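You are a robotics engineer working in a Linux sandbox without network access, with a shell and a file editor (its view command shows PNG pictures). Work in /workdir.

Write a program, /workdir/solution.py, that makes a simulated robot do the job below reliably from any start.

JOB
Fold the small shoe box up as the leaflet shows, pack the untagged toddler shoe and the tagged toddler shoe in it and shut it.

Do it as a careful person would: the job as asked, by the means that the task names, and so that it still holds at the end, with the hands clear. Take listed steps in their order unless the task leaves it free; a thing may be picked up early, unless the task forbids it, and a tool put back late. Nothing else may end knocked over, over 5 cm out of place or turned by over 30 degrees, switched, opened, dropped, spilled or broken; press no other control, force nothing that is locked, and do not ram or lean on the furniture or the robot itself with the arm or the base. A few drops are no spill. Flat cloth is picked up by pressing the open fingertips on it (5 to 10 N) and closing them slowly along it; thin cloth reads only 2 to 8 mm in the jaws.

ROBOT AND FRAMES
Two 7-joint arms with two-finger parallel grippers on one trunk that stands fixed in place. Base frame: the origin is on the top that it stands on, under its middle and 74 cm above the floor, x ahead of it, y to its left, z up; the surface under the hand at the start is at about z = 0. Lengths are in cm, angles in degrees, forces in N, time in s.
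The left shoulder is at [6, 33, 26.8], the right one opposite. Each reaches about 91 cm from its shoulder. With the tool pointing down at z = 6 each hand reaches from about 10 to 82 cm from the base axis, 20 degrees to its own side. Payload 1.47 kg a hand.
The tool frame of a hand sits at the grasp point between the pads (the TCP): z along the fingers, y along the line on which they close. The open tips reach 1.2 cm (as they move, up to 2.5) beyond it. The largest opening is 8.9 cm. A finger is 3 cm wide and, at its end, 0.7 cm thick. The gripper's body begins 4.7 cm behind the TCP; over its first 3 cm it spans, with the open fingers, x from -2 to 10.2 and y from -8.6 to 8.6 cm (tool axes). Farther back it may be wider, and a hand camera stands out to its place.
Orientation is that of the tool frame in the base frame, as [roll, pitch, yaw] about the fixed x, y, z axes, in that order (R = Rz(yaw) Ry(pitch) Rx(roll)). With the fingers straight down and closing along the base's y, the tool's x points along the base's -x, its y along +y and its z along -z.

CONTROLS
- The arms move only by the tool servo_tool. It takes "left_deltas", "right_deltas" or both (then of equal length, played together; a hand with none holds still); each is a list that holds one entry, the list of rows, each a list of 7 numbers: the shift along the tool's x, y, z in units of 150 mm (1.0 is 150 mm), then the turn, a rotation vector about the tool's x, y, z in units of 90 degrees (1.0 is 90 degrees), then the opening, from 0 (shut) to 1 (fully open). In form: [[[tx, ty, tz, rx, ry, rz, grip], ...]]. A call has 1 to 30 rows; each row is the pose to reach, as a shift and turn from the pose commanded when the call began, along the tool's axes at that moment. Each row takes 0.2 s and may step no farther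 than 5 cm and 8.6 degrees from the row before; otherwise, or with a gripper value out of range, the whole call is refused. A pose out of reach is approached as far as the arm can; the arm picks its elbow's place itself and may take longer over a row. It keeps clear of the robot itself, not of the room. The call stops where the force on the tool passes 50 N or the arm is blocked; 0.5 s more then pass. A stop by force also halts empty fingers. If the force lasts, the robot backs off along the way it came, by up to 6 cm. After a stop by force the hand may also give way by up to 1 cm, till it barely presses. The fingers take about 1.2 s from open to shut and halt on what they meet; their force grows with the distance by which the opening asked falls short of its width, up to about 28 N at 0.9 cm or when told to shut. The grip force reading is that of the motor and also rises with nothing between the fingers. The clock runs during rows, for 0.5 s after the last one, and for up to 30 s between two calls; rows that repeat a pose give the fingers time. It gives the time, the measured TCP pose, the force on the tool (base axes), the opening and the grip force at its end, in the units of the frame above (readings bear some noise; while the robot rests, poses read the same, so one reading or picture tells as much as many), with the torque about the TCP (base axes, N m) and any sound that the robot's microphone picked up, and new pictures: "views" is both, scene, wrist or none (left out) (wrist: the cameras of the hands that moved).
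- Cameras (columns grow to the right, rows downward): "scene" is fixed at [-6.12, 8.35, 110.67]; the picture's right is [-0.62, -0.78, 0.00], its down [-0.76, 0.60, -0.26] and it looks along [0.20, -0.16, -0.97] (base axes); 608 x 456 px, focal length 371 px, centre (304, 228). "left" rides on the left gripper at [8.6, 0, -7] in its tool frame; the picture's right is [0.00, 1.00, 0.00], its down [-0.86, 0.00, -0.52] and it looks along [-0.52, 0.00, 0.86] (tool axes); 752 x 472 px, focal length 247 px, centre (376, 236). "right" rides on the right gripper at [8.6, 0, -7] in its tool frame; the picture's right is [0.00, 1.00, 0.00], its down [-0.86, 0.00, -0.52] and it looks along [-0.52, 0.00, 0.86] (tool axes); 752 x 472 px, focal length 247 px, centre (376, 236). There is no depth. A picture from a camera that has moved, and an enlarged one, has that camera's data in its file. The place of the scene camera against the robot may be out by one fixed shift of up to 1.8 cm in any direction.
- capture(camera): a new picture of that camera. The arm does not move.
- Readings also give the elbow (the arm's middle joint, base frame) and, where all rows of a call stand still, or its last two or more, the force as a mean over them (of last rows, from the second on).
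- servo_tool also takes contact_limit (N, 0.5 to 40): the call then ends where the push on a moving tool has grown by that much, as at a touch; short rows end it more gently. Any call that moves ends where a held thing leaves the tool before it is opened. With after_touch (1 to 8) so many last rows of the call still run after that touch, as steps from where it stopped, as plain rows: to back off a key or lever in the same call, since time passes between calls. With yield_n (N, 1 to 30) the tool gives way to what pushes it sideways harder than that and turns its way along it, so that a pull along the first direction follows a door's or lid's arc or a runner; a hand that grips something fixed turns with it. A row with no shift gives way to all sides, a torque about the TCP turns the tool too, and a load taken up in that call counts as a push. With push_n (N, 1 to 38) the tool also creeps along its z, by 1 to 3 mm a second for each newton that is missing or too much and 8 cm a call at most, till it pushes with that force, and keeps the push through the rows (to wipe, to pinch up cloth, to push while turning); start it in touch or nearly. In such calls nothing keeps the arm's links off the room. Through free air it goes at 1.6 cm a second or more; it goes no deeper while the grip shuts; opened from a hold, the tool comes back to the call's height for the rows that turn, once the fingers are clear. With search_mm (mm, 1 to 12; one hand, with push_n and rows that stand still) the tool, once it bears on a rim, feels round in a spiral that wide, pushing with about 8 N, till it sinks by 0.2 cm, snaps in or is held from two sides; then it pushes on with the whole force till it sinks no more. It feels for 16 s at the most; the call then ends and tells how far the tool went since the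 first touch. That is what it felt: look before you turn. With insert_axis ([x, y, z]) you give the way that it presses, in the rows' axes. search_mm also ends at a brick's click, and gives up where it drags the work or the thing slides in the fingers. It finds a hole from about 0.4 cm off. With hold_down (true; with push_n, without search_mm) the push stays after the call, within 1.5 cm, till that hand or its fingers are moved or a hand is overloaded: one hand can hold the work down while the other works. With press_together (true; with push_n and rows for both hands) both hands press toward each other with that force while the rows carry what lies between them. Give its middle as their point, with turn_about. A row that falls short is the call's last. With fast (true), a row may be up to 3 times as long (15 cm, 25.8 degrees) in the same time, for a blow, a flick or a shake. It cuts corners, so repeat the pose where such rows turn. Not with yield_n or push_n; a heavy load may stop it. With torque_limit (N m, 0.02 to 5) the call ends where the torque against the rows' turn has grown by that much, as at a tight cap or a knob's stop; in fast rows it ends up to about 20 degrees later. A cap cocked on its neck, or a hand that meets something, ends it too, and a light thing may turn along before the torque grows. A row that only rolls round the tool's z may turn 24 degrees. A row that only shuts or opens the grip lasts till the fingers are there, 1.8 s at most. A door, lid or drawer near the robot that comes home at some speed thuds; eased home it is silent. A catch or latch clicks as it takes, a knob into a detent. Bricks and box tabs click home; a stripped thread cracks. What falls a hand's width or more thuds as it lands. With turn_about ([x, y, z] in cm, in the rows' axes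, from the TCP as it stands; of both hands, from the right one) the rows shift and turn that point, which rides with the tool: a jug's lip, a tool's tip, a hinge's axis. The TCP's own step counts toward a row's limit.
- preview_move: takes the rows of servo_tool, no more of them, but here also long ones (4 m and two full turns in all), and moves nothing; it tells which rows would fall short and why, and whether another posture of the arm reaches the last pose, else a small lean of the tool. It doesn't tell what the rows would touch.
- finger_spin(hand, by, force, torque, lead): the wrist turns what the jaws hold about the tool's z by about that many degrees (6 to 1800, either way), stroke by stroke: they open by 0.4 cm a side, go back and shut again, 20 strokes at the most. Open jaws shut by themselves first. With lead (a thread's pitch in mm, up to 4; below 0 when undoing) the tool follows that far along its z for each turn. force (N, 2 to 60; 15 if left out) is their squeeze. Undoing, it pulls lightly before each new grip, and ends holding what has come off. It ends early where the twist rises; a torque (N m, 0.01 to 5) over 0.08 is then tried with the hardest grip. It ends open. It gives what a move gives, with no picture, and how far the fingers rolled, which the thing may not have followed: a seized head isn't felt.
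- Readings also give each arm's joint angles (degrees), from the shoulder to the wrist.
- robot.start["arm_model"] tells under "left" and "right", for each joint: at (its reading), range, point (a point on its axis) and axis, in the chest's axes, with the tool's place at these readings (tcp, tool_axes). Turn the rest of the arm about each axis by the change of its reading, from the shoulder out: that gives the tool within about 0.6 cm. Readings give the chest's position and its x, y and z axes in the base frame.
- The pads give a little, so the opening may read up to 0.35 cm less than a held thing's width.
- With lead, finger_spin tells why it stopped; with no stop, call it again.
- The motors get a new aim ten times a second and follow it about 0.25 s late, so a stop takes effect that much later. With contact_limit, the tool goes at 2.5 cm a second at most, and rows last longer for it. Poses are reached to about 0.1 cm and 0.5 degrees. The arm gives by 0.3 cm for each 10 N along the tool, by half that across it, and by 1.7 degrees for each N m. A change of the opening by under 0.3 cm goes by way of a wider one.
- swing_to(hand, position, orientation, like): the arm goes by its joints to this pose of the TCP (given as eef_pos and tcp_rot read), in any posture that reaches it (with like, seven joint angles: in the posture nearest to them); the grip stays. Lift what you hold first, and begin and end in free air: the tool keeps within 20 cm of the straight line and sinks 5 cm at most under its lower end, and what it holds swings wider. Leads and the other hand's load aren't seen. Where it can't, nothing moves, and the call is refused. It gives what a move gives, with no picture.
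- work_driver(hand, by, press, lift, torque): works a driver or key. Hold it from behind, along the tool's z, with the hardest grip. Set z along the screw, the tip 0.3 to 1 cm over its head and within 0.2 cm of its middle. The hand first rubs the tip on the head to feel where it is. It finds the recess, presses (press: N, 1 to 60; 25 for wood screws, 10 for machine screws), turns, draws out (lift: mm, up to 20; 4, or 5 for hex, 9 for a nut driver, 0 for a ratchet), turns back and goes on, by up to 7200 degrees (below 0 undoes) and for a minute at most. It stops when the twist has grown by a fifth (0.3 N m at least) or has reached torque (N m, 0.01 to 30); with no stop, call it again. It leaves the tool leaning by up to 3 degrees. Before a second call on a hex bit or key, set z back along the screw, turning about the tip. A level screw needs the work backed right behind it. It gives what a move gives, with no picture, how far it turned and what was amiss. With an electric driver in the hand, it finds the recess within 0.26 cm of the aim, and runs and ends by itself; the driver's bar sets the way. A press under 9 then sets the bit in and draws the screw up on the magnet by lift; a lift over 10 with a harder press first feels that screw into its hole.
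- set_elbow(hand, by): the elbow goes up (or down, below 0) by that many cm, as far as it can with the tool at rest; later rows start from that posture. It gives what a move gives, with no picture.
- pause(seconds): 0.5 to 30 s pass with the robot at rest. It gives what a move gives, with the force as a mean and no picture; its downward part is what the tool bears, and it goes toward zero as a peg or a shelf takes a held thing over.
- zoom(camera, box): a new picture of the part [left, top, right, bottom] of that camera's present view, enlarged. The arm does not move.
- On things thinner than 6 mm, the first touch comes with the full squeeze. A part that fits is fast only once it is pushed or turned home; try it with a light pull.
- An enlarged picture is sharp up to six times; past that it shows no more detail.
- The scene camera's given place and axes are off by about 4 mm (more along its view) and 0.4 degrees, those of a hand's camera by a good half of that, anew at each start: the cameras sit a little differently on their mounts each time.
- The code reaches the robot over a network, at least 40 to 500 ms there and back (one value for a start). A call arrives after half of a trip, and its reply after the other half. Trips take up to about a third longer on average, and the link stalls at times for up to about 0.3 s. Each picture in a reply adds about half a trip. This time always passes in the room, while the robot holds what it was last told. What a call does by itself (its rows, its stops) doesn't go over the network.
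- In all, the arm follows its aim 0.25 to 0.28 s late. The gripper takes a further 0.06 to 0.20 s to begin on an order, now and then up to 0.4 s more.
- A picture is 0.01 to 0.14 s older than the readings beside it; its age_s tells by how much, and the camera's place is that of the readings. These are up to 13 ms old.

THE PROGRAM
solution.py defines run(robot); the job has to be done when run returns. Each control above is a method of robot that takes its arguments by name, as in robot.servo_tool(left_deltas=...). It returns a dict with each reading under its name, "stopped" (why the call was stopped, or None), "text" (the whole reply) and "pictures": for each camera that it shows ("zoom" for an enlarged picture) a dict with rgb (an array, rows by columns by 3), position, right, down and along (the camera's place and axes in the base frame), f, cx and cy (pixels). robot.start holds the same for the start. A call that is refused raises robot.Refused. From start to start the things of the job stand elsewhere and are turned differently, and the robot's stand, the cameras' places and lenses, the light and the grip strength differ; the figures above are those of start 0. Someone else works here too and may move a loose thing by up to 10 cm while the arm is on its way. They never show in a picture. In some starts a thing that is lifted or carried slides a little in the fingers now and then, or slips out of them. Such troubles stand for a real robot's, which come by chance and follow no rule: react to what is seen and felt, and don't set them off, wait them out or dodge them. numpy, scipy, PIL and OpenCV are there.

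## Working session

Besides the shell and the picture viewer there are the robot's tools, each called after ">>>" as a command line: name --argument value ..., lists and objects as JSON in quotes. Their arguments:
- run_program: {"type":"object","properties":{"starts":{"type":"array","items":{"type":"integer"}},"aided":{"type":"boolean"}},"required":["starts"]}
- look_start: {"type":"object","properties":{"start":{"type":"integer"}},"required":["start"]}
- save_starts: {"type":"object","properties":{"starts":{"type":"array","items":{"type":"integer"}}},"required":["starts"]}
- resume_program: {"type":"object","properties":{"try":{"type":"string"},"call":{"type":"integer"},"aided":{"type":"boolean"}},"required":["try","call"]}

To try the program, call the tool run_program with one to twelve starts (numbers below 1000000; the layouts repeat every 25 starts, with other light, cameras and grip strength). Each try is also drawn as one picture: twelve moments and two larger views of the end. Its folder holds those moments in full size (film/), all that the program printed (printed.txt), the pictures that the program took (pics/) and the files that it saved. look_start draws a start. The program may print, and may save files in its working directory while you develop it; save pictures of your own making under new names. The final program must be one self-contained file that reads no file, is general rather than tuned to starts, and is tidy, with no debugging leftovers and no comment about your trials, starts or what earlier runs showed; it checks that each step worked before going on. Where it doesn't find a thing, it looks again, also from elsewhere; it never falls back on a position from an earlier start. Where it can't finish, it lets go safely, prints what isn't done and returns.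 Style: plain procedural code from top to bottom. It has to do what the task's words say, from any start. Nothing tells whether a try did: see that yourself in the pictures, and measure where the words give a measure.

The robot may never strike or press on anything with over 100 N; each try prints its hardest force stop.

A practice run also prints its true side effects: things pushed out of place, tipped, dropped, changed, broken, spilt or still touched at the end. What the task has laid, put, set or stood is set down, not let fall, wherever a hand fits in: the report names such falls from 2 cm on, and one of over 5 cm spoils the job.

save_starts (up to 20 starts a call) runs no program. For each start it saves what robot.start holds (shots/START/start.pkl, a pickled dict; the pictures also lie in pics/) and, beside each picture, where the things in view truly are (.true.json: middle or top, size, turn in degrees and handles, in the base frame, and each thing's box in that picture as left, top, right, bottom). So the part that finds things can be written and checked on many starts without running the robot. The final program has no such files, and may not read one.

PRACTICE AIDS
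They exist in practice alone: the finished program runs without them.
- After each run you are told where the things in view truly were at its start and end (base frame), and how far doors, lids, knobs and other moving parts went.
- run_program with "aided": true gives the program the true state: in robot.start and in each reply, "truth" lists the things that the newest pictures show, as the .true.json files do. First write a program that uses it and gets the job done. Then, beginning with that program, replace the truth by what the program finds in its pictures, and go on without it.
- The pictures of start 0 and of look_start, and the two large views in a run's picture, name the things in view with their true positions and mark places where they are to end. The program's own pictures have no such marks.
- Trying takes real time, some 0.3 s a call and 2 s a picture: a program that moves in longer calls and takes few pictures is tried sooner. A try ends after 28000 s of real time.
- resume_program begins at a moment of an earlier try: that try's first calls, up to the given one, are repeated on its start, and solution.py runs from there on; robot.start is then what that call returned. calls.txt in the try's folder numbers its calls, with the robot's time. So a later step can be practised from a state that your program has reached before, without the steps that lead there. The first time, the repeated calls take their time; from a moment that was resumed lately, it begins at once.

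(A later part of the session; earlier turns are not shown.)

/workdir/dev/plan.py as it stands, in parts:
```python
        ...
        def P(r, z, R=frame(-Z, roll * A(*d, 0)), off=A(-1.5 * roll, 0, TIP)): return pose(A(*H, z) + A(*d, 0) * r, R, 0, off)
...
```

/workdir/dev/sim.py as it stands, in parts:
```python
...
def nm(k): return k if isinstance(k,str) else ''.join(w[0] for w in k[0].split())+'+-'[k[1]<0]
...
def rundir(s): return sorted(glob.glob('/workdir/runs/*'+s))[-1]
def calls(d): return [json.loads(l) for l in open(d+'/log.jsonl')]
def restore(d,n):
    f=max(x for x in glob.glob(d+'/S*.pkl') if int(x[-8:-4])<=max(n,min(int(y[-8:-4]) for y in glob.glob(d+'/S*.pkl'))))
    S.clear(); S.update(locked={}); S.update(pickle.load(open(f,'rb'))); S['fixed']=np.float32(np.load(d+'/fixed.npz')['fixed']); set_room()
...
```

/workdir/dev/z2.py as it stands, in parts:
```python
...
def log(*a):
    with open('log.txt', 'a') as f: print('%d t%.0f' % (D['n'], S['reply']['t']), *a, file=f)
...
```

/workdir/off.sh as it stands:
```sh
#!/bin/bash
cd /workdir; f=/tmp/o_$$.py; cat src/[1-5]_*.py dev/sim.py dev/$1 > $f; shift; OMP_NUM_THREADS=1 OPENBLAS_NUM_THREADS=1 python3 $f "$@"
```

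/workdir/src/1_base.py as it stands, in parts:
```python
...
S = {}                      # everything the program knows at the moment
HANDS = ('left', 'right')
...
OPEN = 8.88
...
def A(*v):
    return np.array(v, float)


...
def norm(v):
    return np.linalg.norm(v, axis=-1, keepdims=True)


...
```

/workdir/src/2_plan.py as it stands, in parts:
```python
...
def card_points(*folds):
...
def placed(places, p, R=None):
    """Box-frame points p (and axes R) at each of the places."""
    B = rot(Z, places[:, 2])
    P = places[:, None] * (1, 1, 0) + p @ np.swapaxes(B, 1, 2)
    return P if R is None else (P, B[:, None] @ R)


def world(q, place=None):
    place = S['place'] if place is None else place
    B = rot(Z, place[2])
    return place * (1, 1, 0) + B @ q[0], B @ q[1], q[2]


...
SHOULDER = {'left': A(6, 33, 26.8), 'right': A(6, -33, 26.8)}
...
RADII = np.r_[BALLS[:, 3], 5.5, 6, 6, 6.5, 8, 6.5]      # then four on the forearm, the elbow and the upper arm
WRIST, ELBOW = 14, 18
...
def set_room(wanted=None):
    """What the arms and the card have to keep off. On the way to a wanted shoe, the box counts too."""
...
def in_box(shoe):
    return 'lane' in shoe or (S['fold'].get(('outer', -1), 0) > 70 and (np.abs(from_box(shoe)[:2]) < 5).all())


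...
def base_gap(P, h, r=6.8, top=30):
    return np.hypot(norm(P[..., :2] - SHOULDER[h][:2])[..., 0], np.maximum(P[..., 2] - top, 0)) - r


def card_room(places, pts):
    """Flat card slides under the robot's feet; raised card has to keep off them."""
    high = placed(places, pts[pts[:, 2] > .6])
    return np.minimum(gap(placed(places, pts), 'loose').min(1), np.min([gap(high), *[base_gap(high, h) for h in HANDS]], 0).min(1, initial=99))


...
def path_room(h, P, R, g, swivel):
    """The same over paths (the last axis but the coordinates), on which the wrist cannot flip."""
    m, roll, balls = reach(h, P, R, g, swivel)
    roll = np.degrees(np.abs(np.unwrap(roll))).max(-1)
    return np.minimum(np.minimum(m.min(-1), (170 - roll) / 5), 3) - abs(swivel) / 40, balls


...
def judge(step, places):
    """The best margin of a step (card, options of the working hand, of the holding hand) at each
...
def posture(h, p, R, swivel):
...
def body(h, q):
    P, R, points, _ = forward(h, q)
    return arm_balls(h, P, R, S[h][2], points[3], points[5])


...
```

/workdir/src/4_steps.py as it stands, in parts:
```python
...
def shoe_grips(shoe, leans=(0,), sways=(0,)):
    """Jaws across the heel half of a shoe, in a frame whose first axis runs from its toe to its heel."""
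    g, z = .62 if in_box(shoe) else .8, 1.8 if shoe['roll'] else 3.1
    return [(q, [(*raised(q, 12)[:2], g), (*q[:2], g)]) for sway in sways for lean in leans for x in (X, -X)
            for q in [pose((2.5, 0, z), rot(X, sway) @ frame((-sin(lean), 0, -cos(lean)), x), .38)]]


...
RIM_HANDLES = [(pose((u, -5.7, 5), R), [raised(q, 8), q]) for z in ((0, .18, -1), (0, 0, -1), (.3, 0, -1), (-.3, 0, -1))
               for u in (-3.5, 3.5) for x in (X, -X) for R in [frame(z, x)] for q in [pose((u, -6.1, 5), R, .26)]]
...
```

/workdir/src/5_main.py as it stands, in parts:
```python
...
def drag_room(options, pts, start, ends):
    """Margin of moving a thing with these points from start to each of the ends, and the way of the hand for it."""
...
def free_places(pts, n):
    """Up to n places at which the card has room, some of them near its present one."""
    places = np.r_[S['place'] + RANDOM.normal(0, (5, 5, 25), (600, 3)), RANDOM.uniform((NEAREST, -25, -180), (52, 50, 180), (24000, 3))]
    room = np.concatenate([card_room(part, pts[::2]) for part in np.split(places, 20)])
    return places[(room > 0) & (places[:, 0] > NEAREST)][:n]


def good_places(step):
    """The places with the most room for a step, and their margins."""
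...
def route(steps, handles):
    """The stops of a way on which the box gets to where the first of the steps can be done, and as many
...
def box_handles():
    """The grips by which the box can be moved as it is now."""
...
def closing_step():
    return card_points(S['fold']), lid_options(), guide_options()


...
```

```bash
cd /workdir; python3 lt.py 061_start30 590 603 lr back be- be+ fe+ o+ t+ i+ box | grep -v " sw "; python3 lt.py 061_start36 498 517 lr back be- be+ fe+ o+ t+ i+ box| grep -v " sw "; python3 lt.py 061_start35 471 500 lr back be- be+ fe+ o+ t+ i+ box| grep -v " sw "
```

```text
590 t1152 r3 l(4.1,-5.8,3.3) F(-0,-2,0) w0.2 r(-8.0,2.8,5.5) F(-1,2,13) w0.0 back=92 be-=115 be+=94 fe+=90 o+=40 t+=? i+=? box=0.0,-0.1,0.1,1  
591 t1154 l3 l(4.1,-5.6,3.3) F(0,-0,-0) w3.0 r(-8.0,2.8,5.5) F(-1,1,13) w0.0 back=92 be-=115 be+=94 fe+=90 o+=40 t+=? i+=? box=0.0,-0.1,0.1,1  
592 t1157 l3 l(4.1,-5.7,10.3) F(1,0,0) w3.0 r(-8.0,2.8,5.5) F(-1,-1,12) w0.0 back=92 be-=115 be+=? fe+=90 o+=? t+=? i+=? box=0.0,-0.1,0.1,1  
593 t1158 l1 l(4.0,-5.7,11.5) F(-0,-0,-0) w8.8 r(-8.0,2.8,5.5) F(-1,0,12) w0.0 back=92 be-=115 be+=? fe+=90 o+=? t+=? i+=? box=0.0,-0.1,0.1,1  
597 t1166 l2 l(23.3,1.9,13.7) F(1,-0,0) w8.8 r(-8.0,2.7,5.5) F(-0,0,12) w0.0 back=92 be-=116 be+=? fe+=? o+=? t+=0 i+=48 box=0.1,-0.0,0.1,1  
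599 t1168 l6 l(23.4,2.2,5.7) F(-0,-0,1) w8.8 r(-8.0,2.7,5.4) F(-0,-1,11) w0.0 back=92 be-=116 be+=? fe+=? o+=40 t+=0 i+=48 box=0.1,-0.0,0.1,1  
600 t1174 l23 l(12.0,1.9,6.4) F(5,-0,5) w8.6 r(-8.0,2.8,5.4) F(-1,-1,11) w0.0 back=? be-=118 be+=94 fe+=90 o+=65 t+=2 i+=63 box=-0.0,-0.3,0.1,-1  
601 t1177 l16 l(6.9,1.9,6.4) F(-0,-1,2) w3.8 r(-8.1,3.3,4.6) F(0,-0,0) w0.0 back=39 be-=112 be+=109 fe+=90 o+=87 t+=6 i+=102 box=-2.1,0.1,0.1,-1  
602 t1179 l11 l(6.5,1.9,6.5) F(-0,3,4) w3.5 r(-8.1,3.3,4.6) F(-1,-1,0) w0.0 back=36 be-=111 be+=104 fe+=92 o+=88 t+=8 i+=106 box=-2.1,0.1,0.1,-1 5 (left hand): the force on the too 
603 t1181 l8 l(8.5,-2.0,14.1) F(-0,-0,0) w3.0 r(-8.1,3.3,4.6) F(1,0,0) w0.0 back=36 be-=111 be+=? fe+=91 o+=46 t+=3 i+=58 box=-2.1,0.1,0.1,-2  
498 t960 r3 l(4.0,-5.7,3.3) F(0,-1,-0) w0.2 r(-8.1,2.8,5.5) F(-1,2,12) w0.0 back=92 be-=112 be+=94 fe+=89 o+=39 t+=3 i+=? box=-0.0,-0.1,0.1,1  
499 t961 r3 l(4.0,-5.7,3.3) F(0,-1,-0) w0.2 r(-8.1,2.8,5.5) F(-1,1,13) w0.0 back=92 be-=113 be+=94 fe+=89 o+=39 t+=3 i+=? box=-0.0,-0.1,0.1,1  
500 t963 l3 l(4.0,-5.7,3.3) F(0,-0,-0) w3.1 r(-8.1,2.8,5.5) F(-1,1,13) w0.0 back=92 be-=113 be+=94 fe+=89 o+=39 t+=3 i+=? box=-0.0,-0.1,0.1,1  
501 t964 l3 l(3.9,-5.6,10.2) F(0,0,0) w3.1 r(-8.1,2.7,5.5) F(-1,1,13) w0.0 back=92 be-=113 be+=? fe+=89 o+=? t+=? i+=42 box=-0.0,-0.1,0.1,1  
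502 t966 l1 l(3.9,-5.6,11.5) F(-0,-0,-0) w8.8 r(-8.1,2.7,5.5) F(-1,1,13) w0.0 back=92 be-=113 be+=? fe+=89 o+=? t+=? i+=42 box=-0.0,-0.1,0.1,1  
506 t973 l2 l(23.2,1.8,13.8) F(0,-0,0) w8.8 r(-8.2,2.7,5.5) F(-1,-1,12) w0.0 back=92 be-=113 be+=? fe+=? o+=? t+=3 i+=42 box=-0.0,-0.1,0.1,1  
508 t975 l6 l(23.2,1.8,5.7) F(0,-0,-0) w8.8 r(-8.2,2.7,5.5) F(-0,-0,12) w0.0 back=92 be-=113 be+=? fe+=? o+=39 t+=3 i+=42 box=-0.0,-0.1,0.1,1  
509 t980 l23 l(11.9,1.6,6.4) F(6,0,4) w8.6 r(-8.2,2.7,5.5) F(-1,0,12) w0.0 back=? be-=116 be+=94 fe+=89 o+=64 t+=6 i+=61 box=-0.2,-0.3,0.1,-1  
510 t984 l16 l(6.7,1.7,6.4) F(1,-1,3) w3.9 r(-8.4,3.2,4.2) F(-0,0,-0) w0.0 back=? be-=106 be+=96 fe+=90 o+=90 t+=8 i+=87 box=-0.3,-0.3,0.1,-2  
511 t987 l11 l(6.4,1.5,3.2) F(-5,7,27) w4.2 r(-8.4,3.2,4.2) F(-0,-1,-0) w0.0 back=60 be-=116 be+=96 fe+=118 o+=92 t+=3 i+=97 box=-0.5,-1.4,0.1,-0  
512 t989 l9 l(6.7,1.4,3.3) F(1,3,10) w3.9 r(-8.3,3.2,4.2) F(0,1,0) w0.0 back=61 be-=119 be+=92 fe+=90 o+=88 t+=4 i+=100 box=-0.5,-1.5,0.1,-0 4 (left hand): the held thing left  
513 t990 l7 l(6.9,1.4,3.3) F(2,1,9) w3.5 r(-8.3,3.2,4.2) F(0,-0,-0) w0.0 back=61 be-=118 be+=91 fe+=90 o+=88 t+=2 i+=103 box=-0.4,-1.6,0.1,-0 3 (left hand): the held thing left  
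514 t991 l6 l(7.2,1.4,3.3) F(-9,9,42) w3.1 r(-8.3,3.2,4.2) F(-0,-0,1) w0.0 back=61 be-=116 be+=91 fe+=90 o+=89 t+=2 i+=103 box=-0.4,-1.5,0.1,-0 4 (left hand): the held thing left  
515 t993 l4 l(7.5,1.4,3.3) F(-3,12,46) w3.1 r(-8.3,3.2,4.2) F(-0,0,0) w0.0 back=61 be-=116 be+=88 fe+=90 o+=88 t+=4 i+=105 box=-0.3,-1.6,0.3,-0  
516 t994 l8 l(7.5,1.4,3.4) F(0,4,10) w3.0 r(-8.3,3.2,4.2) F(-1,-0,-1) w0.0 back=61 be-=113 be+=89 fe+=89 o+=88 t+=4 i+=103 box=-0.2,-1.5,0.1,1 2 (left hand): the force on the too 
517 t996 l8 l(7.7,-1.6,9.5) F(-1,-1,2) w3.0 r(-8.3,3.2,4.2) F(0,1,0) w0.0 back=44 be-=116 be+=86 fe+=89 o+=53 t+=6 i+=70 box=-1.9,-2.9,0.1,-10 7 (left hand): the held thing left  
471 t873 l7 l(-10.5,13.4,2.0) F(-0,-0,-2) w0.0 r(4.1,-5.7,3.2) F(-0,-1,0) w0.2 back=0 be-=93 be+=? fe+=91 o+=38 t+=-1 i+=46 box=-0.0,0.1,0.1,-0  
472 t875 l11 l(-8.2,12.2,2.0) F(-0,3,1) w0.0 r(4.1,-5.7,3.2) F(0,-2,0) w0.2 back=1 be-=93 be+=? fe+=91 o+=38 t+=-1 i+=46 box=-0.1,-0.1,0.1,0  
473 t882 l29 l(-8.1,4.8,6.3) F(1,0,15) w0.0 r(4.1,-5.8,3.2) F(0,-3,-0) w0.2 back=76 be-=103 be+=93 fe+=91 o+=38 t+=-1 i+=? box=-0.1,-0.3,0.1,2  
474 t884 l5 l(-8.2,4.1,6.2) F(1,-1,15) w0.0 r(4.1,-5.8,3.2) F(0,-3,0) w0.2 back=83 be-=103 be+=93 fe+=91 o+=38 t+=-1 i+=? box=-0.1,-0.3,0.1,2  
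475 t885 l5 l(-8.2,3.3,5.9) F(1,-2,10) w0.0 r(4.0,-5.8,3.2) F(-0,-3,0) w0.2 back=90 be-=103 be+=93 fe+=91 o+=38 t+=? i+=? box=-0.1,-0.2,0.1,0  
476 t886 l3 l(-8.2,3.3,5.9) F(-0,-3,15) w0.0 r(4.0,-5.7,3.2) F(-1,-2,0) w0.2 back=91 be-=103 be+=93 fe+=91 o+=38 t+=? i+=? box=-0.1,-0.2,0.1,0  
477 t888 r3 l(-8.1,3.3,5.9) F(-0,-3,15) w0.0 r(4.1,-5.7,3.2) F(-0,-1,-0) w3.1 back=91 be-=104 be+=93 fe+=91 o+=38 t+=? i+=? box=-0.2,-0.1,0.1,0  
478 t889 r3 l(-8.2,3.3,5.9) F(-0,-4,14) w0.0 r(4.0,-5.7,10.3) F(1,-0,0) w3.1 back=91 be-=104 be+=? fe+=91 o+=? t+=? i+=? box=-0.2,-0.1,0.1,0  
479 t891 r1 l(-8.1,3.3,5.9) F(-0,-3,14) w0.0 r(4.0,-5.7,11.5) F(-0,0,-0) w8.8 back=91 be-=104 be+=? fe+=91 o+=? t+=? i+=? box=-0.2,-0.1,0.1,0  
483 t897 r2 l(-8.2,3.3,5.9) F(0,-2,12) w0.0 r(23.4,1.8,13.8) F(-0,0,1) w8.8 back=92 be-=100 be+=? fe+=? o+=? t+=-1 i+=46 box=0.2,0.5,0.1,4  
485 t899 r6 l(-8.2,3.3,5.9) F(1,-3,12) w0.0 r(23.3,1.9,5.7) F(0,-1,0) w8.8 back=92 be-=100 be+=? fe+=? o+=38 t+=-1 i+=46 box=0.2,0.5,0.1,4  
486 t904 r23 l(-8.3,3.4,5.8) F(-3,-1,12) w0.0 r(11.9,1.9,6.4) F(9,-2,7) w8.6 back=? be-=102 be+=93 fe+=91 o+=64 t+=1 i+=61 box=-0.1,0.3,0.1,2  
487 t908 r16 l(-8.4,3.4,5.9) F(-0,1,3) w0.0 r(7.5,1.8,6.8) F(1,-1,3) w5.2 back=? be-=109 be+=93 fe+=91 o+=90 t+=3 i+=66 box=-0.3,0.2,0.1,2 14 (right hand): the held thing lef 
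488 t909 r4 l(-8.3,3.4,5.9) F(-1,0,3) w0.0 r(7.0,1.9,6.3) F(-0,-0,0) w3.8 back=? be-=111 be+=93 fe+=91 o+=87 t+=5 i+=97 box=-0.2,0.2,0.1,2  
489 t913 r11 l(-8.3,3.4,5.9) F(-1,1,2) w0.0 r(6.9,1.6,2.7) F(3,-3,12) w3.0 back=? be-=109 be+=90 fe+=90 o+=90 t+=13 i+=138 box=0.1,0.7,0.1,6  
490 t915 r9 l(-8.3,3.4,5.8) F(-0,-0,-0) w0.0 r(7.7,1.8,2.4) F(-1,-1,8) w0.6 back=? be-=94 be+=90 fe+=90 o+=90 t+=54 i+=125 box=-0.1,1.7,0.3,0  
491 t917 r8 l(-8.3,3.4,5.8) F(0,-0,-1) w0.0 r(7.7,1.7,1.8) F(2,-4,14) w0.6 back=? be-=94 be+=90 fe+=90 o+=90 t+=55 i+=125 box=-0.2,2.2,0.3,-0  
492 t919 r4 l(-8.3,3.4,5.8) F(0,0,-0) w0.0 r(7.6,1.7,1.5) F(3,-5,16) w0.6 back=? be-=94 be+=90 fe+=90 o+=90 t+=55 i+=124 box=-0.2,2.2,0.2,-0  
493 t920 r5 l(-8.3,3.4,5.8) F(0,-0,0) w0.0 r(7.6,1.6,1.5) F(3,-5,20) w0.7 back=? be-=94 be+=90 fe+=90 o+=90 t+=55 i+=124 box=-0.2,2.3,0.1,-2  
494 t922 r4 l(-8.3,3.4,5.8) F(-0,0,0) w0.0 r(7.5,1.6,1.4) F(5,-5,25) w0.7 back=? be-=94 be+=90 fe+=90 o+=90 t+=55 i+=124 box=-0.2,2.3,0.1,-2  
495 t923 r5 l(-8.3,3.4,5.8) F(-0,0,0) w0.0 r(7.5,1.6,1.4) F(8,-5,33) w0.7 back=? be-=94 be+=90 fe+=90 o+=90 t+=54 i+=125 box=-0.3,2.4,0.1,-2  
496 t926 r11 l(-8.3,3.4,5.8) F(-0,0,-0) w0.0 r(7.9,1.9,2.0) F(-0,-0,-0) w2.2 back=? be-=94 be+=90 fe+=90 o+=90 t+=43 i+=120 box=0.8,2.4,0.2,2  
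497 t928 r5 l(-8.3,3.4,5.8) F(-0,-1,0) w0.0 r(8.0,-1.7,9.2) F(0,0,0) w2.2 back=? be-=93 be+=90 fe+=90 o+=90 t+=41 i+=120 box=1.5,-1.5,5.0,-0  
498 t929 l2 l(-8.4,3.4,8.8) F(-1,0,0) w0.0 r(8.0,-1.7,9.3) F(-0,-1,0) w2.2 back=? be-=94 be+=90 fe+=90 o+=90 t+=41 i+=120 box=1.6,-1.5,5.1,-0  
499 t930 l3 l(-8.3,3.3,15.9) F(-1,-0,1) w0.0 r(8.0,-1.7,9.3) F(0,1,-0) w2.2 back=81 be-=? be+=90 fe+=90 o+=90 t+=41 i+=120 box=1.6,-1.4,5.0,-2  
```

```bash
cd /workdir; tail -22 runs/061_start26/log.txt | cut -c1-170 | head -14; cat > dev/s11.py <<'E'
d=rundir(sys.argv[1]); restore(d,int(sys.argv[2])); print(S['place'],S['wall'],{nm(k):round(v) for k,v in S['fold'].items()})
pts=card_points(S['fold']); P=S['place']; step=closing_step()
print('card',card_room(P[None],pts),'judge',judge(step,P[None])[0])
print('rim',[ '%.1f'%max(path_room(h,*placed(P[None],A(keys[0][0],q[0]),A(keys[0][1],q[1])),keys[0][2],sw)[0][0] for h in HANDS for sw in (0,-30,30)) for q,keys in RIM_HANDLES])
t=time.time(); g,m=good_places(step); print('goals',len(g),m.max(),time.time()-t); print(np.c_[g,m][:12])
free=free_places(pts,900); r=drag_room(RIM_HANDLES,pts,P,free)[0]; print('reach',(r>0).sum(),(r>-1).sum(),r.max())
print(drag_room(RIM_HANDLES,pts,P,g[:12])[0])
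for y in range(-10,50,2): print('%3d'%y,''.join('#' if S['fixed'][x+40,y+90,20]<0 else '+' if S['fixed'][x+40,y+90,5]<0 else '.' for x in range(0,66)))
E
./off.sh s11.py 061_start26 721
```

```text
677 t1466 look 31.4,15.6,83.4 err(-0.0,0.1,-0.0) r180 w3 d0.06 fe-=85/90 o-=89/90 t-=90/86 i-=90/93
677 t1466 == packing the untagged shoe
678 t1474 arranged m3.0 [('l', 0)] cpu0
682 t1480 shoes 33.0,50.8,311.8 r0 err(-0.0,0.1,-0.2) | 25.5,-46.9,272.0 r0 err(-0.1,0.1,2.0)
698 t1516 look 31.4,15.4,82.8 err(0.1,-0.0,-0.9) r126 w2 d0.08 fe-=90/90
698 t1516 == packing the tagged shoe
699 t1521 arranged m3.0 [('r', 0)] cpu0
705 t1537 shoes 28.4,15.8,262.8 r0 err(-0.6,-0.0,2.8) | 25.4,-46.8,271.1 r0 err(-0.2,0.2,1.1)
721 t1574 look 31.6,15.6,82.4 err(0.1,0.2,-0.6) r117 w2 d0.09 front=91/90
721 t1574 == shutting the lid
721 t1574 AGAIN no room to work on the box close>arrange>arrange
723 t1574 look 31.6,15.5,82.4 err(0.1,0.1,-0.5) r251 w2 d0.07
723 t1574 AGAIN no room to work on the box close>arrange>arrange
725 t1574 look 31.6,15.5,82.4 err(0.1,0.1,-0.6) r252 w2 d0.07
[31.6 15.6 82.4] 59.0 {'o-': 90, 't-': 90, 'i-': 90, 'back': 83, 'lid': 1, 'o+': 90, 't+': 90, 'i+': 90, 'w-': 98, 'w+': 99, 'tuck': 59, 'be-': 90, 'be+': 90, 'fe-': 90, 'fe+': 90, 'front': 91}
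card [14.3] judge [-99.]
rim ['3.0', '3.0', '3.0', '3.0', '3.0', '3.0', '3.0', '3.0', '3.0', '3.0', '3.0', '3.0', '3.0', '3.0', '3.0', '3.0']
goals 250 2.0 1.69065260887146
[[  35.     9.   -15.2    2. ]
 [  30.4   -3.3 -176.3    2. ]
 [  32.1   15.8  117.1    2. ]
 [  35.4   30.4   33.3    2. ]
 [  30.3   25.3   -7.     2. ]
 [  26.5   11.   136.3    2. ]
 [  35.9   25.9   28.     2. ]
 [  35.1    7.2  136.4    2. ]
 [  32.9   18.   171.4    2. ]
 [  35.9   25.9 -165.7    2. ]
 [  28.7    8.5  -10.1    2. ]
 [  30.1   10.5   90.     2. ]]
reach 844 874 1.5
[1.5 1.5 1.5 1.5 1.5 1.5 1.5 1.5 1.5 1.5 1.5 1.5]
-10 ...........................................+######################
 -8 ............................................######################
 -6 ............................................+#####################
 -4 ................................................................##
 -2 ................................................................##
  0 ................................................................##
  2 ................................................................##
  4 ................................................................##
  6 ................................................................##
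  8 ................................................................##
 10 ................................................................##
 12 ................................................................##
 14 ................................................................##
 16 ................................................................##
 18 ................................................................##
 20 ................................................................##
 22 ................................................................##
 24 ................................................................##
 26 ................................................................##
 28 ................................................................##
 30 ................................................................##
 32 ................................................................##
 34 .................................................+++++++++++++++##
 36 .................................................+++++++++++++++##
 38 .................................................+++++++++++++++##
 40 .................................................+++++++++++++++##
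 42 ................................................++++++++++++++++##
 44 ................................................++++++++++++++++##
 46 ................................................++++++++++++++++##
 48 ................................................++++++++++++++++##
```

```bash
cd /workdir; cat > dev/s12.py <<'E'
d=rundir(sys.argv[1]); restore(d,int(sys.argv[2]))
step=closing_step(); t=time.time()
print(route([step],box_handles()),time.time()-t)
g,m=good_places(step); print(len(g), (judge(step,g)[0]>0).sum(), [judge(step,p[None])[0][0] for p in g[:6]])
print([drag_room(RIM_HANDLES,card_points(S['fold']),S['place'],p[None])[0] for p in g[:6]])
print([in_box(s) for s in S['shoes']], box_handles() is RIM_HANDLES)
E
./off.sh s12.py 061_start26 721
```

```text
(np.float64(2.0), [array([30.1, 10.5, 90. ])]) 2.505418062210083
250 250 [np.float64(3.0), np.float64(3.0), np.float64(2.6), np.float64(3.0), np.float64(2.25), np.float64(2.01953125)]
[array([1.5]), array([1.5]), array([1.5]), array([1.5]), array([1.5]), array([1.5])]
[True, True] True
```

```bash
cd /workdir; head -30 runs/061_start25/log.txt | cut -c1-200; python3 - <<'E'
import json,numpy as np
np.set_printoptions(precision=0,suppress=True,linewidth=200)
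for l in map(json.loads,open('/workdir/runs/061_start25/log.jsonl')):
    if l['name']=='swing_to' and 15<l['n']<60:
        k=l['kw']; h=k['hand']; print(l['n'],h,np.array(k['position']),np.array(k['orientation']),np.array(k['like']),np.array(l['r'][h+'_joint angles']))
E
grep -n -i "refus" runs/061_start25/calls.txt | head -5; sed -n 20,26p runs/061_start25/calls.txt | cut -c1-400
```

```text
16 t23 look 17.4,-9.8,-91.5 err(-0.1,-0.2,0.1) r911 w18 d0.04
16 t23 survey wall 48.0 7.5,18.8,53.3 r0 err(-0.4,-0.2,1.3) | 21.1,-38.5,54.4 r0 err(-0.2,-0.3,2.4) [4.1, 5.5] [ 0.1  0.1  0.  -0.2  0.   0.1 -0.2 -0.1  0.3  0.  -0.1 -0.2]
16 t23 == moving a shoe aside
19 t33 REFUSED swing_to it found no way there; nothing moved
20 t34 REFUSED swing_to it found no way there; nothing moved
20 t34 AGAIN it found no way there; nothing moved move_aside>take>transfer>swing>swing
22 t34 look 17.4,-9.7,-91.5 err(-0.1,-0.1,0.2) r278 w7 d0.07
22 t34   view_of 7.5,18.8 24 r278 w7 d0.07
29 t44 shoes 7.6,18.9,50.8 r0 err(-0.3,-0.1,-1.2) | 21.1,-38.5,54.4 r0 err(-0.2,-0.3,2.4)
32 t50 REFUSED swing_to it found no way there; nothing moved
33 t52 REFUSED swing_to it found no way there; nothing moved
34 t53 REFUSED swing_to it found no way there; nothing moved
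34 t53 AGAIN it found no way there; nothing moved move_aside>take>transfer>swing>swing>swing
36 t53 look 17.4,-9.7,-91.6 err(-0.1,-0.1,0.1) r380 w11 d0.05
36 t53   view_of 7.6,18.9 24 r380 w11 d0.05
39 t58 shoes 7.8,18.9,51.5 r0 err(-0.1,-0.1,-0.5) | 21.1,-38.5,54.4 r0 err(-0.2,-0.3,2.4)
40 t61 REFUSED swing_to it found no way there; nothing moved
41 t63 REFUSED swing_to it found no way there; nothing moved
42 t64 REFUSED swing_to it found no way there; nothing moved
42 t64 AGAIN it found no way there; nothing moved move_aside>take>transfer>swing>swing>swing
44 t64 look 17.4,-9.7,-91.5 err(-0.1,-0.1,0.0) r344 w7 d0.05
44 t64   view_of 7.8,18.9 24 r344 w7 d0.05
49 t72 shoes 7.7,19.0,51.1 r0 err(-0.2,0.0,-0.9) | 21.1,-38.5,54.4 r0 err(-0.2,-0.3,2.4)
54 t82 REFUSED swing_to it found no way there; nothing moved
55 t83 REFUSED swing_to it found no way there; nothing moved
55 t83 AGAIN it found no way there; nothing moved move_aside>take>transfer>swing>swing
57 t83 look 17.4,-9.7,-91.5 err(-0.1,-0.1,0.2) r283 w3 d0.06
57 t83   view_of 7.7,19.0 24 r283 w3 d0.06
64 t93 shoes 7.8,18.9,50.2 r0 err(-0.1,-0.1,-1.8) | 21.1,-38.5,54.4 r0 err(-0.2,-0.3,2.4)
69 t102 REFUSED swing_to it found no way there; nothing moved
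18 left [26. 23. 32.] [171.   9. -45.] [  4. -42.  11. 135.  10.  99. -33.] [  6. -42.  10. 135.  10.  98. -32.]
19 left [18. 20. 24.] [155.   4. -86.] [  2. -45.  22. 148.  20. 100. -71.] [  2. -45.  22. 148.  20. 100. -72.]
20 left [14. 20. 20.] [ 148.   -4. -103.] [  1. -47.  27. 155.  25. 101. -91.] [  1. -47.  27. 155.  24. 101. -91.]
23 left [21. 22. 26.] [160.   7. -73.] [  1. -46.  18. 146.  16. 100. -60.] [  2. -46.  17. 146.  16.  99. -60.]
24 left [26. 26. 32.] [173.   8. -37.] [  0. -45.   9. 137.   8.  98. -30.] [  0. -45.   9. 137.   8.  98. -30.]
25 left [30. 33. 38.] [180.   0.  -0.] [ -0. -45.  -0. 129.   0.  96.  -0.] [  0. -44.   0. 128.   0.  96.   0.]
26 right [ 36. -24.  39.] [180.  -0. -10.] [ 16. -30.  -0. 117.  -0.  92.  26.] [ 16. -30.   0. 118.  -0.  92.  26.]
27 right [32. -5. 37.] [180.  -0. -20.] [ 48. -18.  -0. 111.  -0.  87.  68.] [ 45. -18.   2. 111.   0.  87.  67.]
28 right [14. 11. 34.] [180.  -0. -30.] [ 79.  -6.   0. 105.   0.  81. 109.] [ 82.  -6.  -2. 106.  -0.  81. 109.]
30 right [20.  5. 36.] [-180.    0.   -3.] [ 71. -13.  -2. 109.  -0.  84.  73.] [ 73. -13.  -4. 110.  -0.  83.  73.]
31 right [25. -1. 37.] [-180.    0.   23.] [ 61. -19.  -1. 113.  -0.  86.  36.] [ 59. -20.   1. 113.   0.  86.  36.]
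32 right [28. -7. 38.] [-180.    0.   50.] [ 50. -26.   0. 117.   0.  89.  -0.] [ 49. -26.   1. 117.   0.  89.  -0.]
33 left [22. 23. 27.] [-171.   17.   25.] [  0. -46.  17. 144.  14.  99.  34.] [  1. -45.  17. 144.  14.  99.  35.]
34 left [16. 21. 22.] [-159.   19.   43.] [  1. -46.  25. 152.  22. 100.  52.] [  0. -46.  26. 152.  22. 100.  51.]
37 left [30. 33. 38.] [180.   0.  -0.] [ -0. -45.  -0. 129.   0.  96.  -0.] [  0. -44.  -0. 128.   0.  96.   0.]
38 right [14. 10. 29.] [-180.    0.  165.] [ 80.  -8.   0. 116.   0.  72. -85.] [ 75.  -8.   4. 116.   1.  72. -86.]
40 right [ 12. -10.  38.] [-180.    0.   75.] [ 75. -45.   0. 129.   0.  96.  -0.] [ 72. -44.   2. 128.   1.  96.  -2.]
41 left [22. 23. 27.] [-171.   17.   26.] [  0. -46.  17. 144.  14.  99.  34.] [  0. -45.  17. 144.  14.  99.  35.]
42 left [17. 21. 22.] [-159.   19.   43.] [  0. -46.  25. 152.  22. 100.  52.] [ -0. -46.  26. 152.  22. 100.  51.]
45 left [30. 33. 38.] [180.   0.  -0.] [ -0. -45.  -0. 129.   0.  96.  -0.] [  0. -44.  -0. 128.   0.  96.   0.]
46 right [13. -3. 38.] [180.   0.  25.] [ 75. -32.   1. 121.   1.  91.  51.] [ 72. -32.   3. 121.   2.  92.  50.]
47 right [14.  3. 37.] [180.   0. -25.] [ 77. -20.   1. 114.   0.  86. 103.] [ 75. -20.   2. 114.   1.  86. 102.]
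48 right [14. 10. 34.] [180.  -0. -75.] [ 80.  -8.   0. 106.   0.  81. 155.] [ 76.  -8.   4. 106.   0.  82. 155.]
50 right [20.  5. 36.] [180.  -0. -33.] [ 67. -14.   2. 110.   0.  84. 103.] [ 66. -14.   4. 110.   1.  84. 103.]
51 right [25. -1. 37.] [180.  -0.   8.] [ 59. -20.   1. 113.   0.  87.  52.] [ 56. -20.   3. 113.   1.  87.  51.]
52 right [28. -7. 38.] [-180.    0.   50.] [ 50. -26.   0. 117.   0.  89.  -0.] [ 49. -26.   1. 117.   0.  89.  -0.]
53 left [25. 25. 30.] [171.   9. -45.] [  0. -45.  11. 139.  10.  98. -37.] [  2. -45.  10. 139.   9.  98. -36.]
54 left [18. 21. 23.] [155.   4. -87.] [  0. -46.  22. 150.  19. 100. -74.] [  1. -46.  22. 150.  19. 100. -73.]
55 left [15. 21. 20.] [ 149.   -4. -104.] [  1. -46.  28. 155.  24. 101. -92.] [ -1. -47.  29. 155.  24. 101. -94.]
58 left [21. 22. 26.] [160.   8. -74.] [ -1. -46.  20. 146.  16. 100. -62.] [ -1. -46.  20. 146.  16. 100. -63.]
59 left [26. 26. 32.] [174.   8. -38.] [ -0. -45.  10. 137.   8.  98. -31.] [  1. -45.   9. 137.   8.  98. -30.]
20 34.1 s swing_to
21 34.3 s capture
22 34.4 s capture
23 36.1 s swing_to
24 37.4 s swing_to
25 38.8 s swing_to
26 40.5 s swing_to
```

View /workdir/runs/061_start25/film.png

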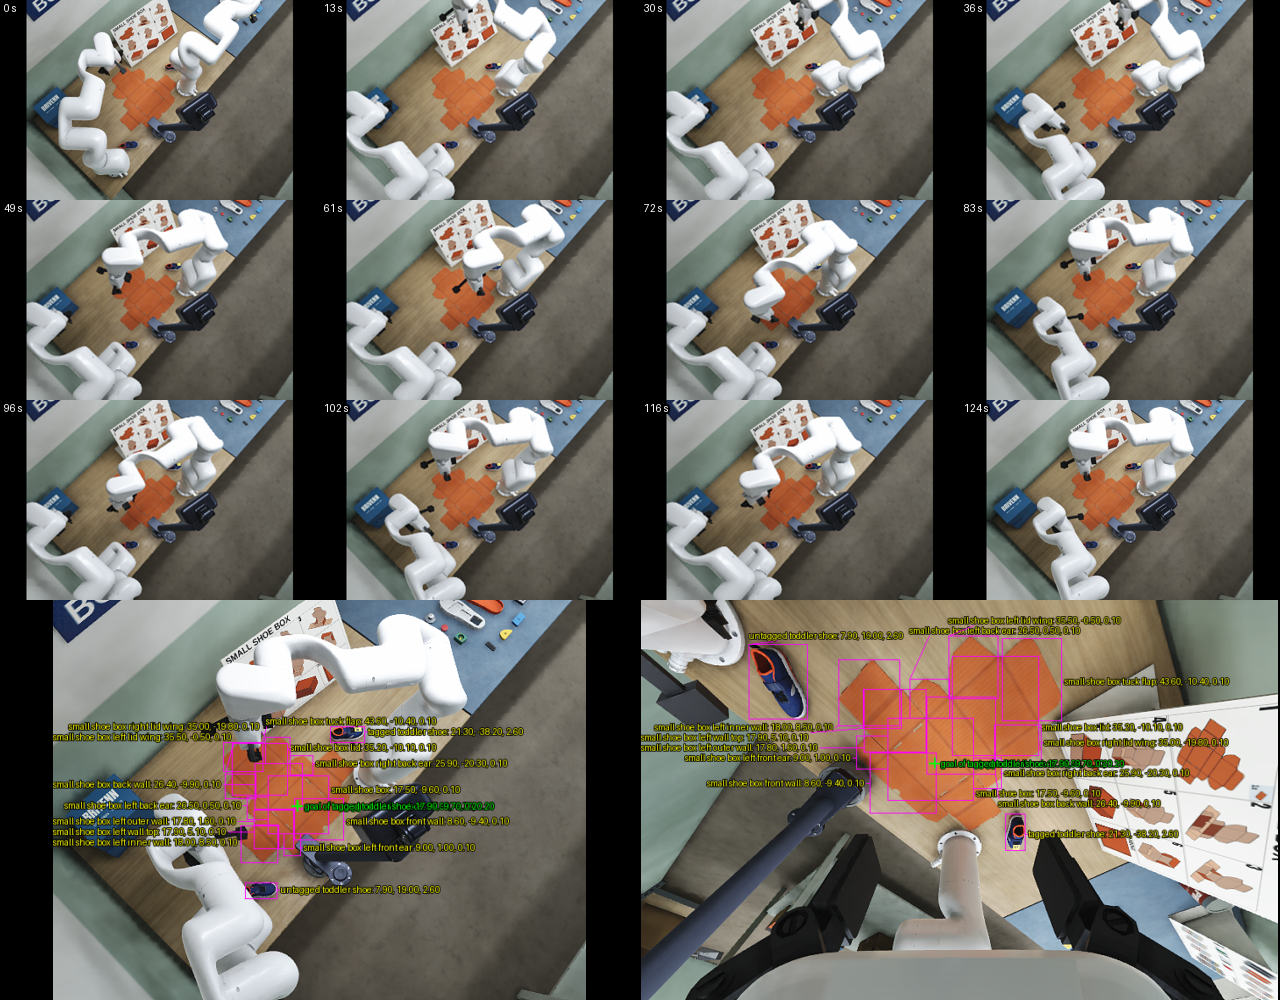

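```bash
cd /workdir; cat > dev/s13.py <<'E'
d=rundir('061_start25'); restore(d,16); print(S['model']['left']['range'])
shoe=S['shoes'][0]; set_room(shoe); P=shoe['place']; out=[]
for sway in (0,15,-15,25,-25,34,-34,45,-45):
  for lean in (0,18,-18,33,-33,45,-45):
    for x,(q,keys) in enumerate(shoe_grips(shoe,(lean,),(sway,))):
        for h in HANDS:
            for sw in (0,-30,30):
                m=path_room(h,*placed(P[None],A(keys[0][0],q[0]),A(keys[0][1],q[1])),keys[0][2],sw)[0][0]
                if m>-1.5: out.append((m,h,sway,lean,x,sw,keys))
for m,h,sway,lean,x,sw,keys in sorted(out,key=lambda o:-o[0])[:24]:
    print('%.1f'%m,h,sway,lean,x,sw,*[np.round(posture(h,*world(k,P)[:2],sw)) for k in keys],np.round(world(keys[0],P)[0]))
E
./off.sh s13.py; python3 - <<'E'
import json,glob,numpy as np
np.set_printoptions(precision=0,suppress=True,linewidth=200)
out=[]
for d in glob.glob('/workdir/runs/06[01]_*'):
  for l in map(json.loads,open(d+'/log.jsonl')):
    for h in ('left','right'):
        j=l['r'].get(h+'_joint angles')
        if j and j[3]>154: out.append((j[3],d[-11:],l['n'],l['name'],h,np.array(j),np.array(l['r'][h+'_eef_pos'])))
for o in sorted(out,key=lambda o:-o[0])[:300:25]: print(*o)
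E
```

```text
[[-175.0, 175.0], [-116.0, 118.0], [-175.0, 175.0], [-3.0, 181.0], [-175.0, 175.0], [-95.0, 178.0], [-175.0, 175.0]]
2.3 left 45 -33 0 0 [ 78.  -9.   0. 145.  -1.  98. 118.] [ 78.  11.  -0. 149.  -1.  74. 118.] [ 9. 19. 17.]
2.2 left 45 0 0 30 [ -1. -36.  50. 152.  24. 101.  80.] [-31. -30.  90. 157.  37.  79.  74.] [10. 20. 17.]
2.2 left 45 0 1 30 [  -1.  -36.   50.  152.   24.  101. -100.] [ -31.  -30.   90.  157.   37.   79. -106.] [10. 20. 17.]
2.2 left 45 18 0 30 [-13. -38.  47. 156.  29. 104.  69.] [-45. -30.  89. 160.  43.  82.  61.] [11. 20. 17.]
2.2 left 45 18 1 30 [ -13.  -38.   47.  156.   29.  104. -111.] [ -45.  -30.   89.  160.   43.   82. -119.] [11. 20. 17.]
2.2 left 45 -18 0 30 [  5. -32.  59. 148.  18. 100.  89.] [-27. -31. 100. 152.  29.  79.  85.] [10. 19. 17.]
2.2 left 45 33 0 30 [-28. -38.  48. 158.  33. 108.  60.] [-64. -30.  96. 161.  47.  85.  49.] [11. 21. 17.]
2.2 left 45 33 1 30 [ -28.  -38.   48.  158.   33.  108. -120.] [ -64.  -30.   96.  161.   47.   85. -131.] [11. 21. 17.]
2.1 left 34 18 0 30 [  1. -48.  32. 161.  29. 102.  70.] [-18. -33.  64. 169.  46.  77.  60.] [10. 21. 17.]
2.1 left 34 18 1 30 [   1.  -48.   32.  161.   29.  102. -110.] [ -18.  -33.   64.  169.   46.   77. -120.] [10. 21. 17.]
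2.1 left 45 45 0 0 [ 10. -23.   0. 163.  24.  97.  73.] [ 14.   6.  -0. 164.  29.  69.  61.] [11. 21. 16.]
2.1 left 45 45 1 0 [  10.  -23.    0.  163.   24.   97. -107.] [  14.    6.   -0.  164.   29.   69. -119.] [11. 21. 16.]
1.3 left 45 45 0 30 [-42. -36.  53. 160.  35. 110.  52.] [-84. -31. 106. 161.  49.  88.  41.] [11. 21. 16.]
1.3 left 45 45 1 30 [ -42.  -36.   53.  160.   35.  110. -128.] [ -84.  -31.  106.  161.   49.   88. -139.] [11. 21. 16.]
0.9 left 45 -18 1 30 [  5. -32.  59. 148.  18. 100. -91.] [-27. -31. 100. 152.  29.  79. -95.] [10. 19. 17.]
0.8 left 34 33 0 30 [-17. -47.  35. 163.  33. 107.  57.] [-41. -32.  73. 169.  50.  82.  45.] [11. 21. 17.]
0.8 left 34 33 1 30 [ -17.  -47.   35.  163.   33.  107. -123.] [ -41.  -32.   73.  169.   50.   82. -135.] [11. 21. 17.]
0.7 right 45 -33 0 0 [ 71.  11.  -1. 148. -43. -37.  79.] [ 74.  36.  -0. 144. -26. -54.  61.] [ 9. 19. 17.]
0.6 left 45 -33 1 0 [ 78.  -9.   0. 145.  -1.  98. -62.] [ 78.  11.  -0. 149.  -1.  74. -62.] [ 9. 19. 17.]
0.6 right 45 -33 1 0 [ 37.   3.  50. 135. 134.  13.  96.] [  74.   36.   -0.  144.  -26.  -54. -119.] [ 9. 19. 17.]
0.6 left 45 -33 0 -30 [152. -30. -72. 145. -14. 101. 141.] [  5.  32.  69. 147. -25.  81. 143.] [ 9. 19. 17.]
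0.6 left 34 45 0 0 [  7. -35.  -0. 167.  25.  97.  66.] [ 12.  -4.   0. 170.  31.  66.  53.] [11. 22. 17.]
0.6 left 34 45 1 0 [   7.  -35.   -0.  167.   25.   97. -114.] [  12.   -4.    0.  170.   31.   66. -127.] [11. 22. 17.]
0.1 left 34 0 0 30 [ 17. -45.  35. 158.  23.  98.  84.] [ -3. -33.  66. 166.  39.  73.  77.] [10. 20. 17.]
178.0 /060_start8 609 servo_tool right [108. -26. -56. 178.  -8.  -1. 114.] [16. -3.  7.]
175.6 061_start36 83 servo_tool left [ -5. -28. -32. 176. -29.  32. 116.] [26. 44.  5.]
174.7 061_start30 354 servo_tool left [ -7. -34. -39. 175. -35.  38.  98.] [25. 46.  6.]
174.4 061_start30 590 servo_tool left [  3. -26.   2. 174.   2.  32. 119.] [30. 31.  6.]
174.2 /060_start3 358 servo_tool left [ 39. -26.  -7. 174.  -5.  32.   9.] [26. 19.  6.]
173.9 061_start37 228 servo_tool right [ 30. -20.  43. 174.  33.  24.  70.] [ 17. -12.   3.]
173.7 /060_start6 633 servo_tool left [ 61. -36. -47. 174. -41.  41.  82.] [27. 23.  6.]
173.6 060_start11 397 servo_tool left [  1. -28. -28. 174. -24.  34. 121.] [29. 41.  6.]
173.4 /060_start5 147 servo_tool left [-30. -14.  -1. 173.  -1.  21. -47.] [27. 46.  3.]
173.2 061_start36 80 servo_tool left [-18. -37. -40. 173. -36.  42. 102.] [22. 50.  7.]
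173.1 /060_start7 538 servo_tool left [ 52. -27. -53. 173. -11.  15. 125.] [34. 24.  6.]
172.9 /060_start2 485 servo_tool left [-21. -20.   1. 173.   2.  47.   3.] [21. 38.  4.]
```

```bash
cd /workdir; cat > dev/s14.py <<'E'
d=rundir('061_start25'); restore(d,16)
def feats(h,q,g):
    S[h]=(None,None,g); b=body(h,q); n=b[:WRIST+1]
    ax=base_gap(n,h,0)-RADII[:WRIST+1]; sh=norm(n-SHOULDER[h])[:,0]-RADII[:WRIST+1]; pole=norm(b[:,:2])[:,0]-RADII
    return ax.min(),ax.argmin(),n[ax.argmin(),2],sh.min(),sh.argmin(),pole.min(),pole.argmin()
for q in ([1,-48,32,161,29,102,70],[1,-48,32,161,29,102,-110],[1,-47,27,155,25,101,-91],[0,-46,26,152,22,100,51],[-18,-33,64,169,46,77,60],[78,-9,0,145,-1,98,118],[78,11,0,149,-1,74,118],[-1,-36,50,152,24,101,80],[-31,-30,90,157,37,79,74]):
    print(q,A(*feats('left',A(*q),.8)))
out=[]
for d in glob.glob('/workdir/runs/06[01]_*'):
  for l in calls(d):
    if l['name']=='swing_to':
        h=l['kw']['hand']; q=A(*l['r'][h+'_joint angles']); out.append((*feats(h,q,l['r'][h+'_width']/OPEN),d[-11:],l['n'],h,q))
for k in (0,3):
  for o in sorted(out,key=lambda o:o[k])[:8]: print(A(*o[:7]),*o[7:])
  print()
E
./off.sh s14.py; grep -c REFUSED runs/06[01]*/log.txt | grep -v ":0"
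```

```text
[1, -48, 32, 161, 29, 102, 70] [ 8.4  4.  24.8  8.6  4.  19.5 15. ]
[1, -48, 32, 161, 29, 102, -110] [ 8.4  3.  24.8  8.6  3.  14.4 10. ]
[1, -47, 27, 155, 25, 101, -91] [11.3  3.  28.  11.4  3.  17.6 10. ]
[0, -46, 26, 152, 22, 100, 51] [10.7  4.  28.3 10.8  4.  20.1 16. ]
[-18, -33, 64, 169, 46, 77, 60] [ 8.3  4.  12.6 14.1 14.  16.4 17. ]
[78, -9, 0, 145, -1, 98, 118] [11.2  2.  19.2 13.3  2.   7.3 14. ]
[78, 11, 0, 149, -1, 74, 118] [11.   2.   6.9 19.6  4.   7.3 14. ]
[-1, -36, 50, 152, 24, 101, 80] [10.6  2.  19.3 11.8  4.  14.2 15. ]
[-31, -30, 90, 157, 37, 79, 74] [10.6  2.   7.4 17.5  4.  11.5 16. ]
[ 7.4  0.  26.4  7.4  0.   3.7 14. ] /060_start8 524 left [ 29.9 -12.2  53.4 148.  -16.1 122.8 109. ]
[ 8.4  0.  13.3 10.2  9.  10.8 18. ] /060_start2 710 left [-95.8 -45.9  35.5 167.7   9.9  86.2   5.2]
[ 8.8 10.  29.1  9.  10.   7.6 18. ] /060_start2 18 left [-61.6 -46.4  34.  160.1   5.3  89.3 143.1]
[ 9.   4.  20.6 10.6  4.  23.3 18. ] 061_start30 18 left [-10.9 -40.    1.4 166.3 -29.7  88.8 144.4]
[ 9.5 10.  29.1  9.7 10.   7.8 18. ] 061_start27 20 left [-60.7 -46.3  33.4 160.4   3.9  88.  140.6]
[10.  10.  28.1 10.1 10.  15.2 18. ] /060_start6 20 left [-112.9  -46.5   30.   158.    15.3   82.5  154.8]
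[10.1  2.  17.4 10.5 10.  25.2 10. ] /060_start7 34 right [  43.6  -48.4  -31.9  162.3   -0.9   86.2 -135.5]
[10.4  4.  28.3 10.5  4.  20.3 16. ] 061_start25 34 left [  0.1 -46.4  25.6 152.4  21.8 100.4  51.4]

[ 7.4  0.  26.4  7.4  0.   3.7 14. ] /060_start8 524 left [ 29.9 -12.2  53.4 148.  -16.1 122.8 109. ]
[ 8.8 10.  29.1  9.  10.   7.6 18. ] /060_start2 18 left [-61.6 -46.4  34.  160.1   5.3  89.3 143.1]
[ 9.5 10.  29.1  9.7 10.   7.8 18. ] 061_start27 20 left [-60.7 -46.3  33.4 160.4   3.9  88.  140.6]
[10.  10.  28.1 10.1 10.  15.2 18. ] /060_start6 20 left [-112.9  -46.5   30.   158.    15.3   82.5  154.8]
[ 8.4  0.  13.3 10.2  9.  10.8 18. ] /060_start2 710 left [-95.8 -45.9  35.5 167.7   9.9  86.2   5.2]
[10.4  4.  28.3 10.5  4.  20.3 16. ] 061_start25 34 left [  0.1 -46.4  25.6 152.4  21.8 100.4  51.4]
[10.4  4.  28.3 10.5  4.  20.3 16. ] 061_start25 42 left [ -0.3 -46.2  25.6 152.4  21.7 100.3  51.4]
[10.1  2.  17.4 10.5 10.  25.2 10. ] /060_start7 34 right [  43.6  -48.4  -31.9  162.3   -0.9   86.2 -135.5]

runs/060_start0/log.txt:1
runs/060_start10/log.txt:4
runs/060_start11/log.txt:1
runs/060_start4/log.txt:1
runs/060_start6/log.txt:1
runs/060_start8/log.txt:2
runs/061_start25/log.txt:14
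```

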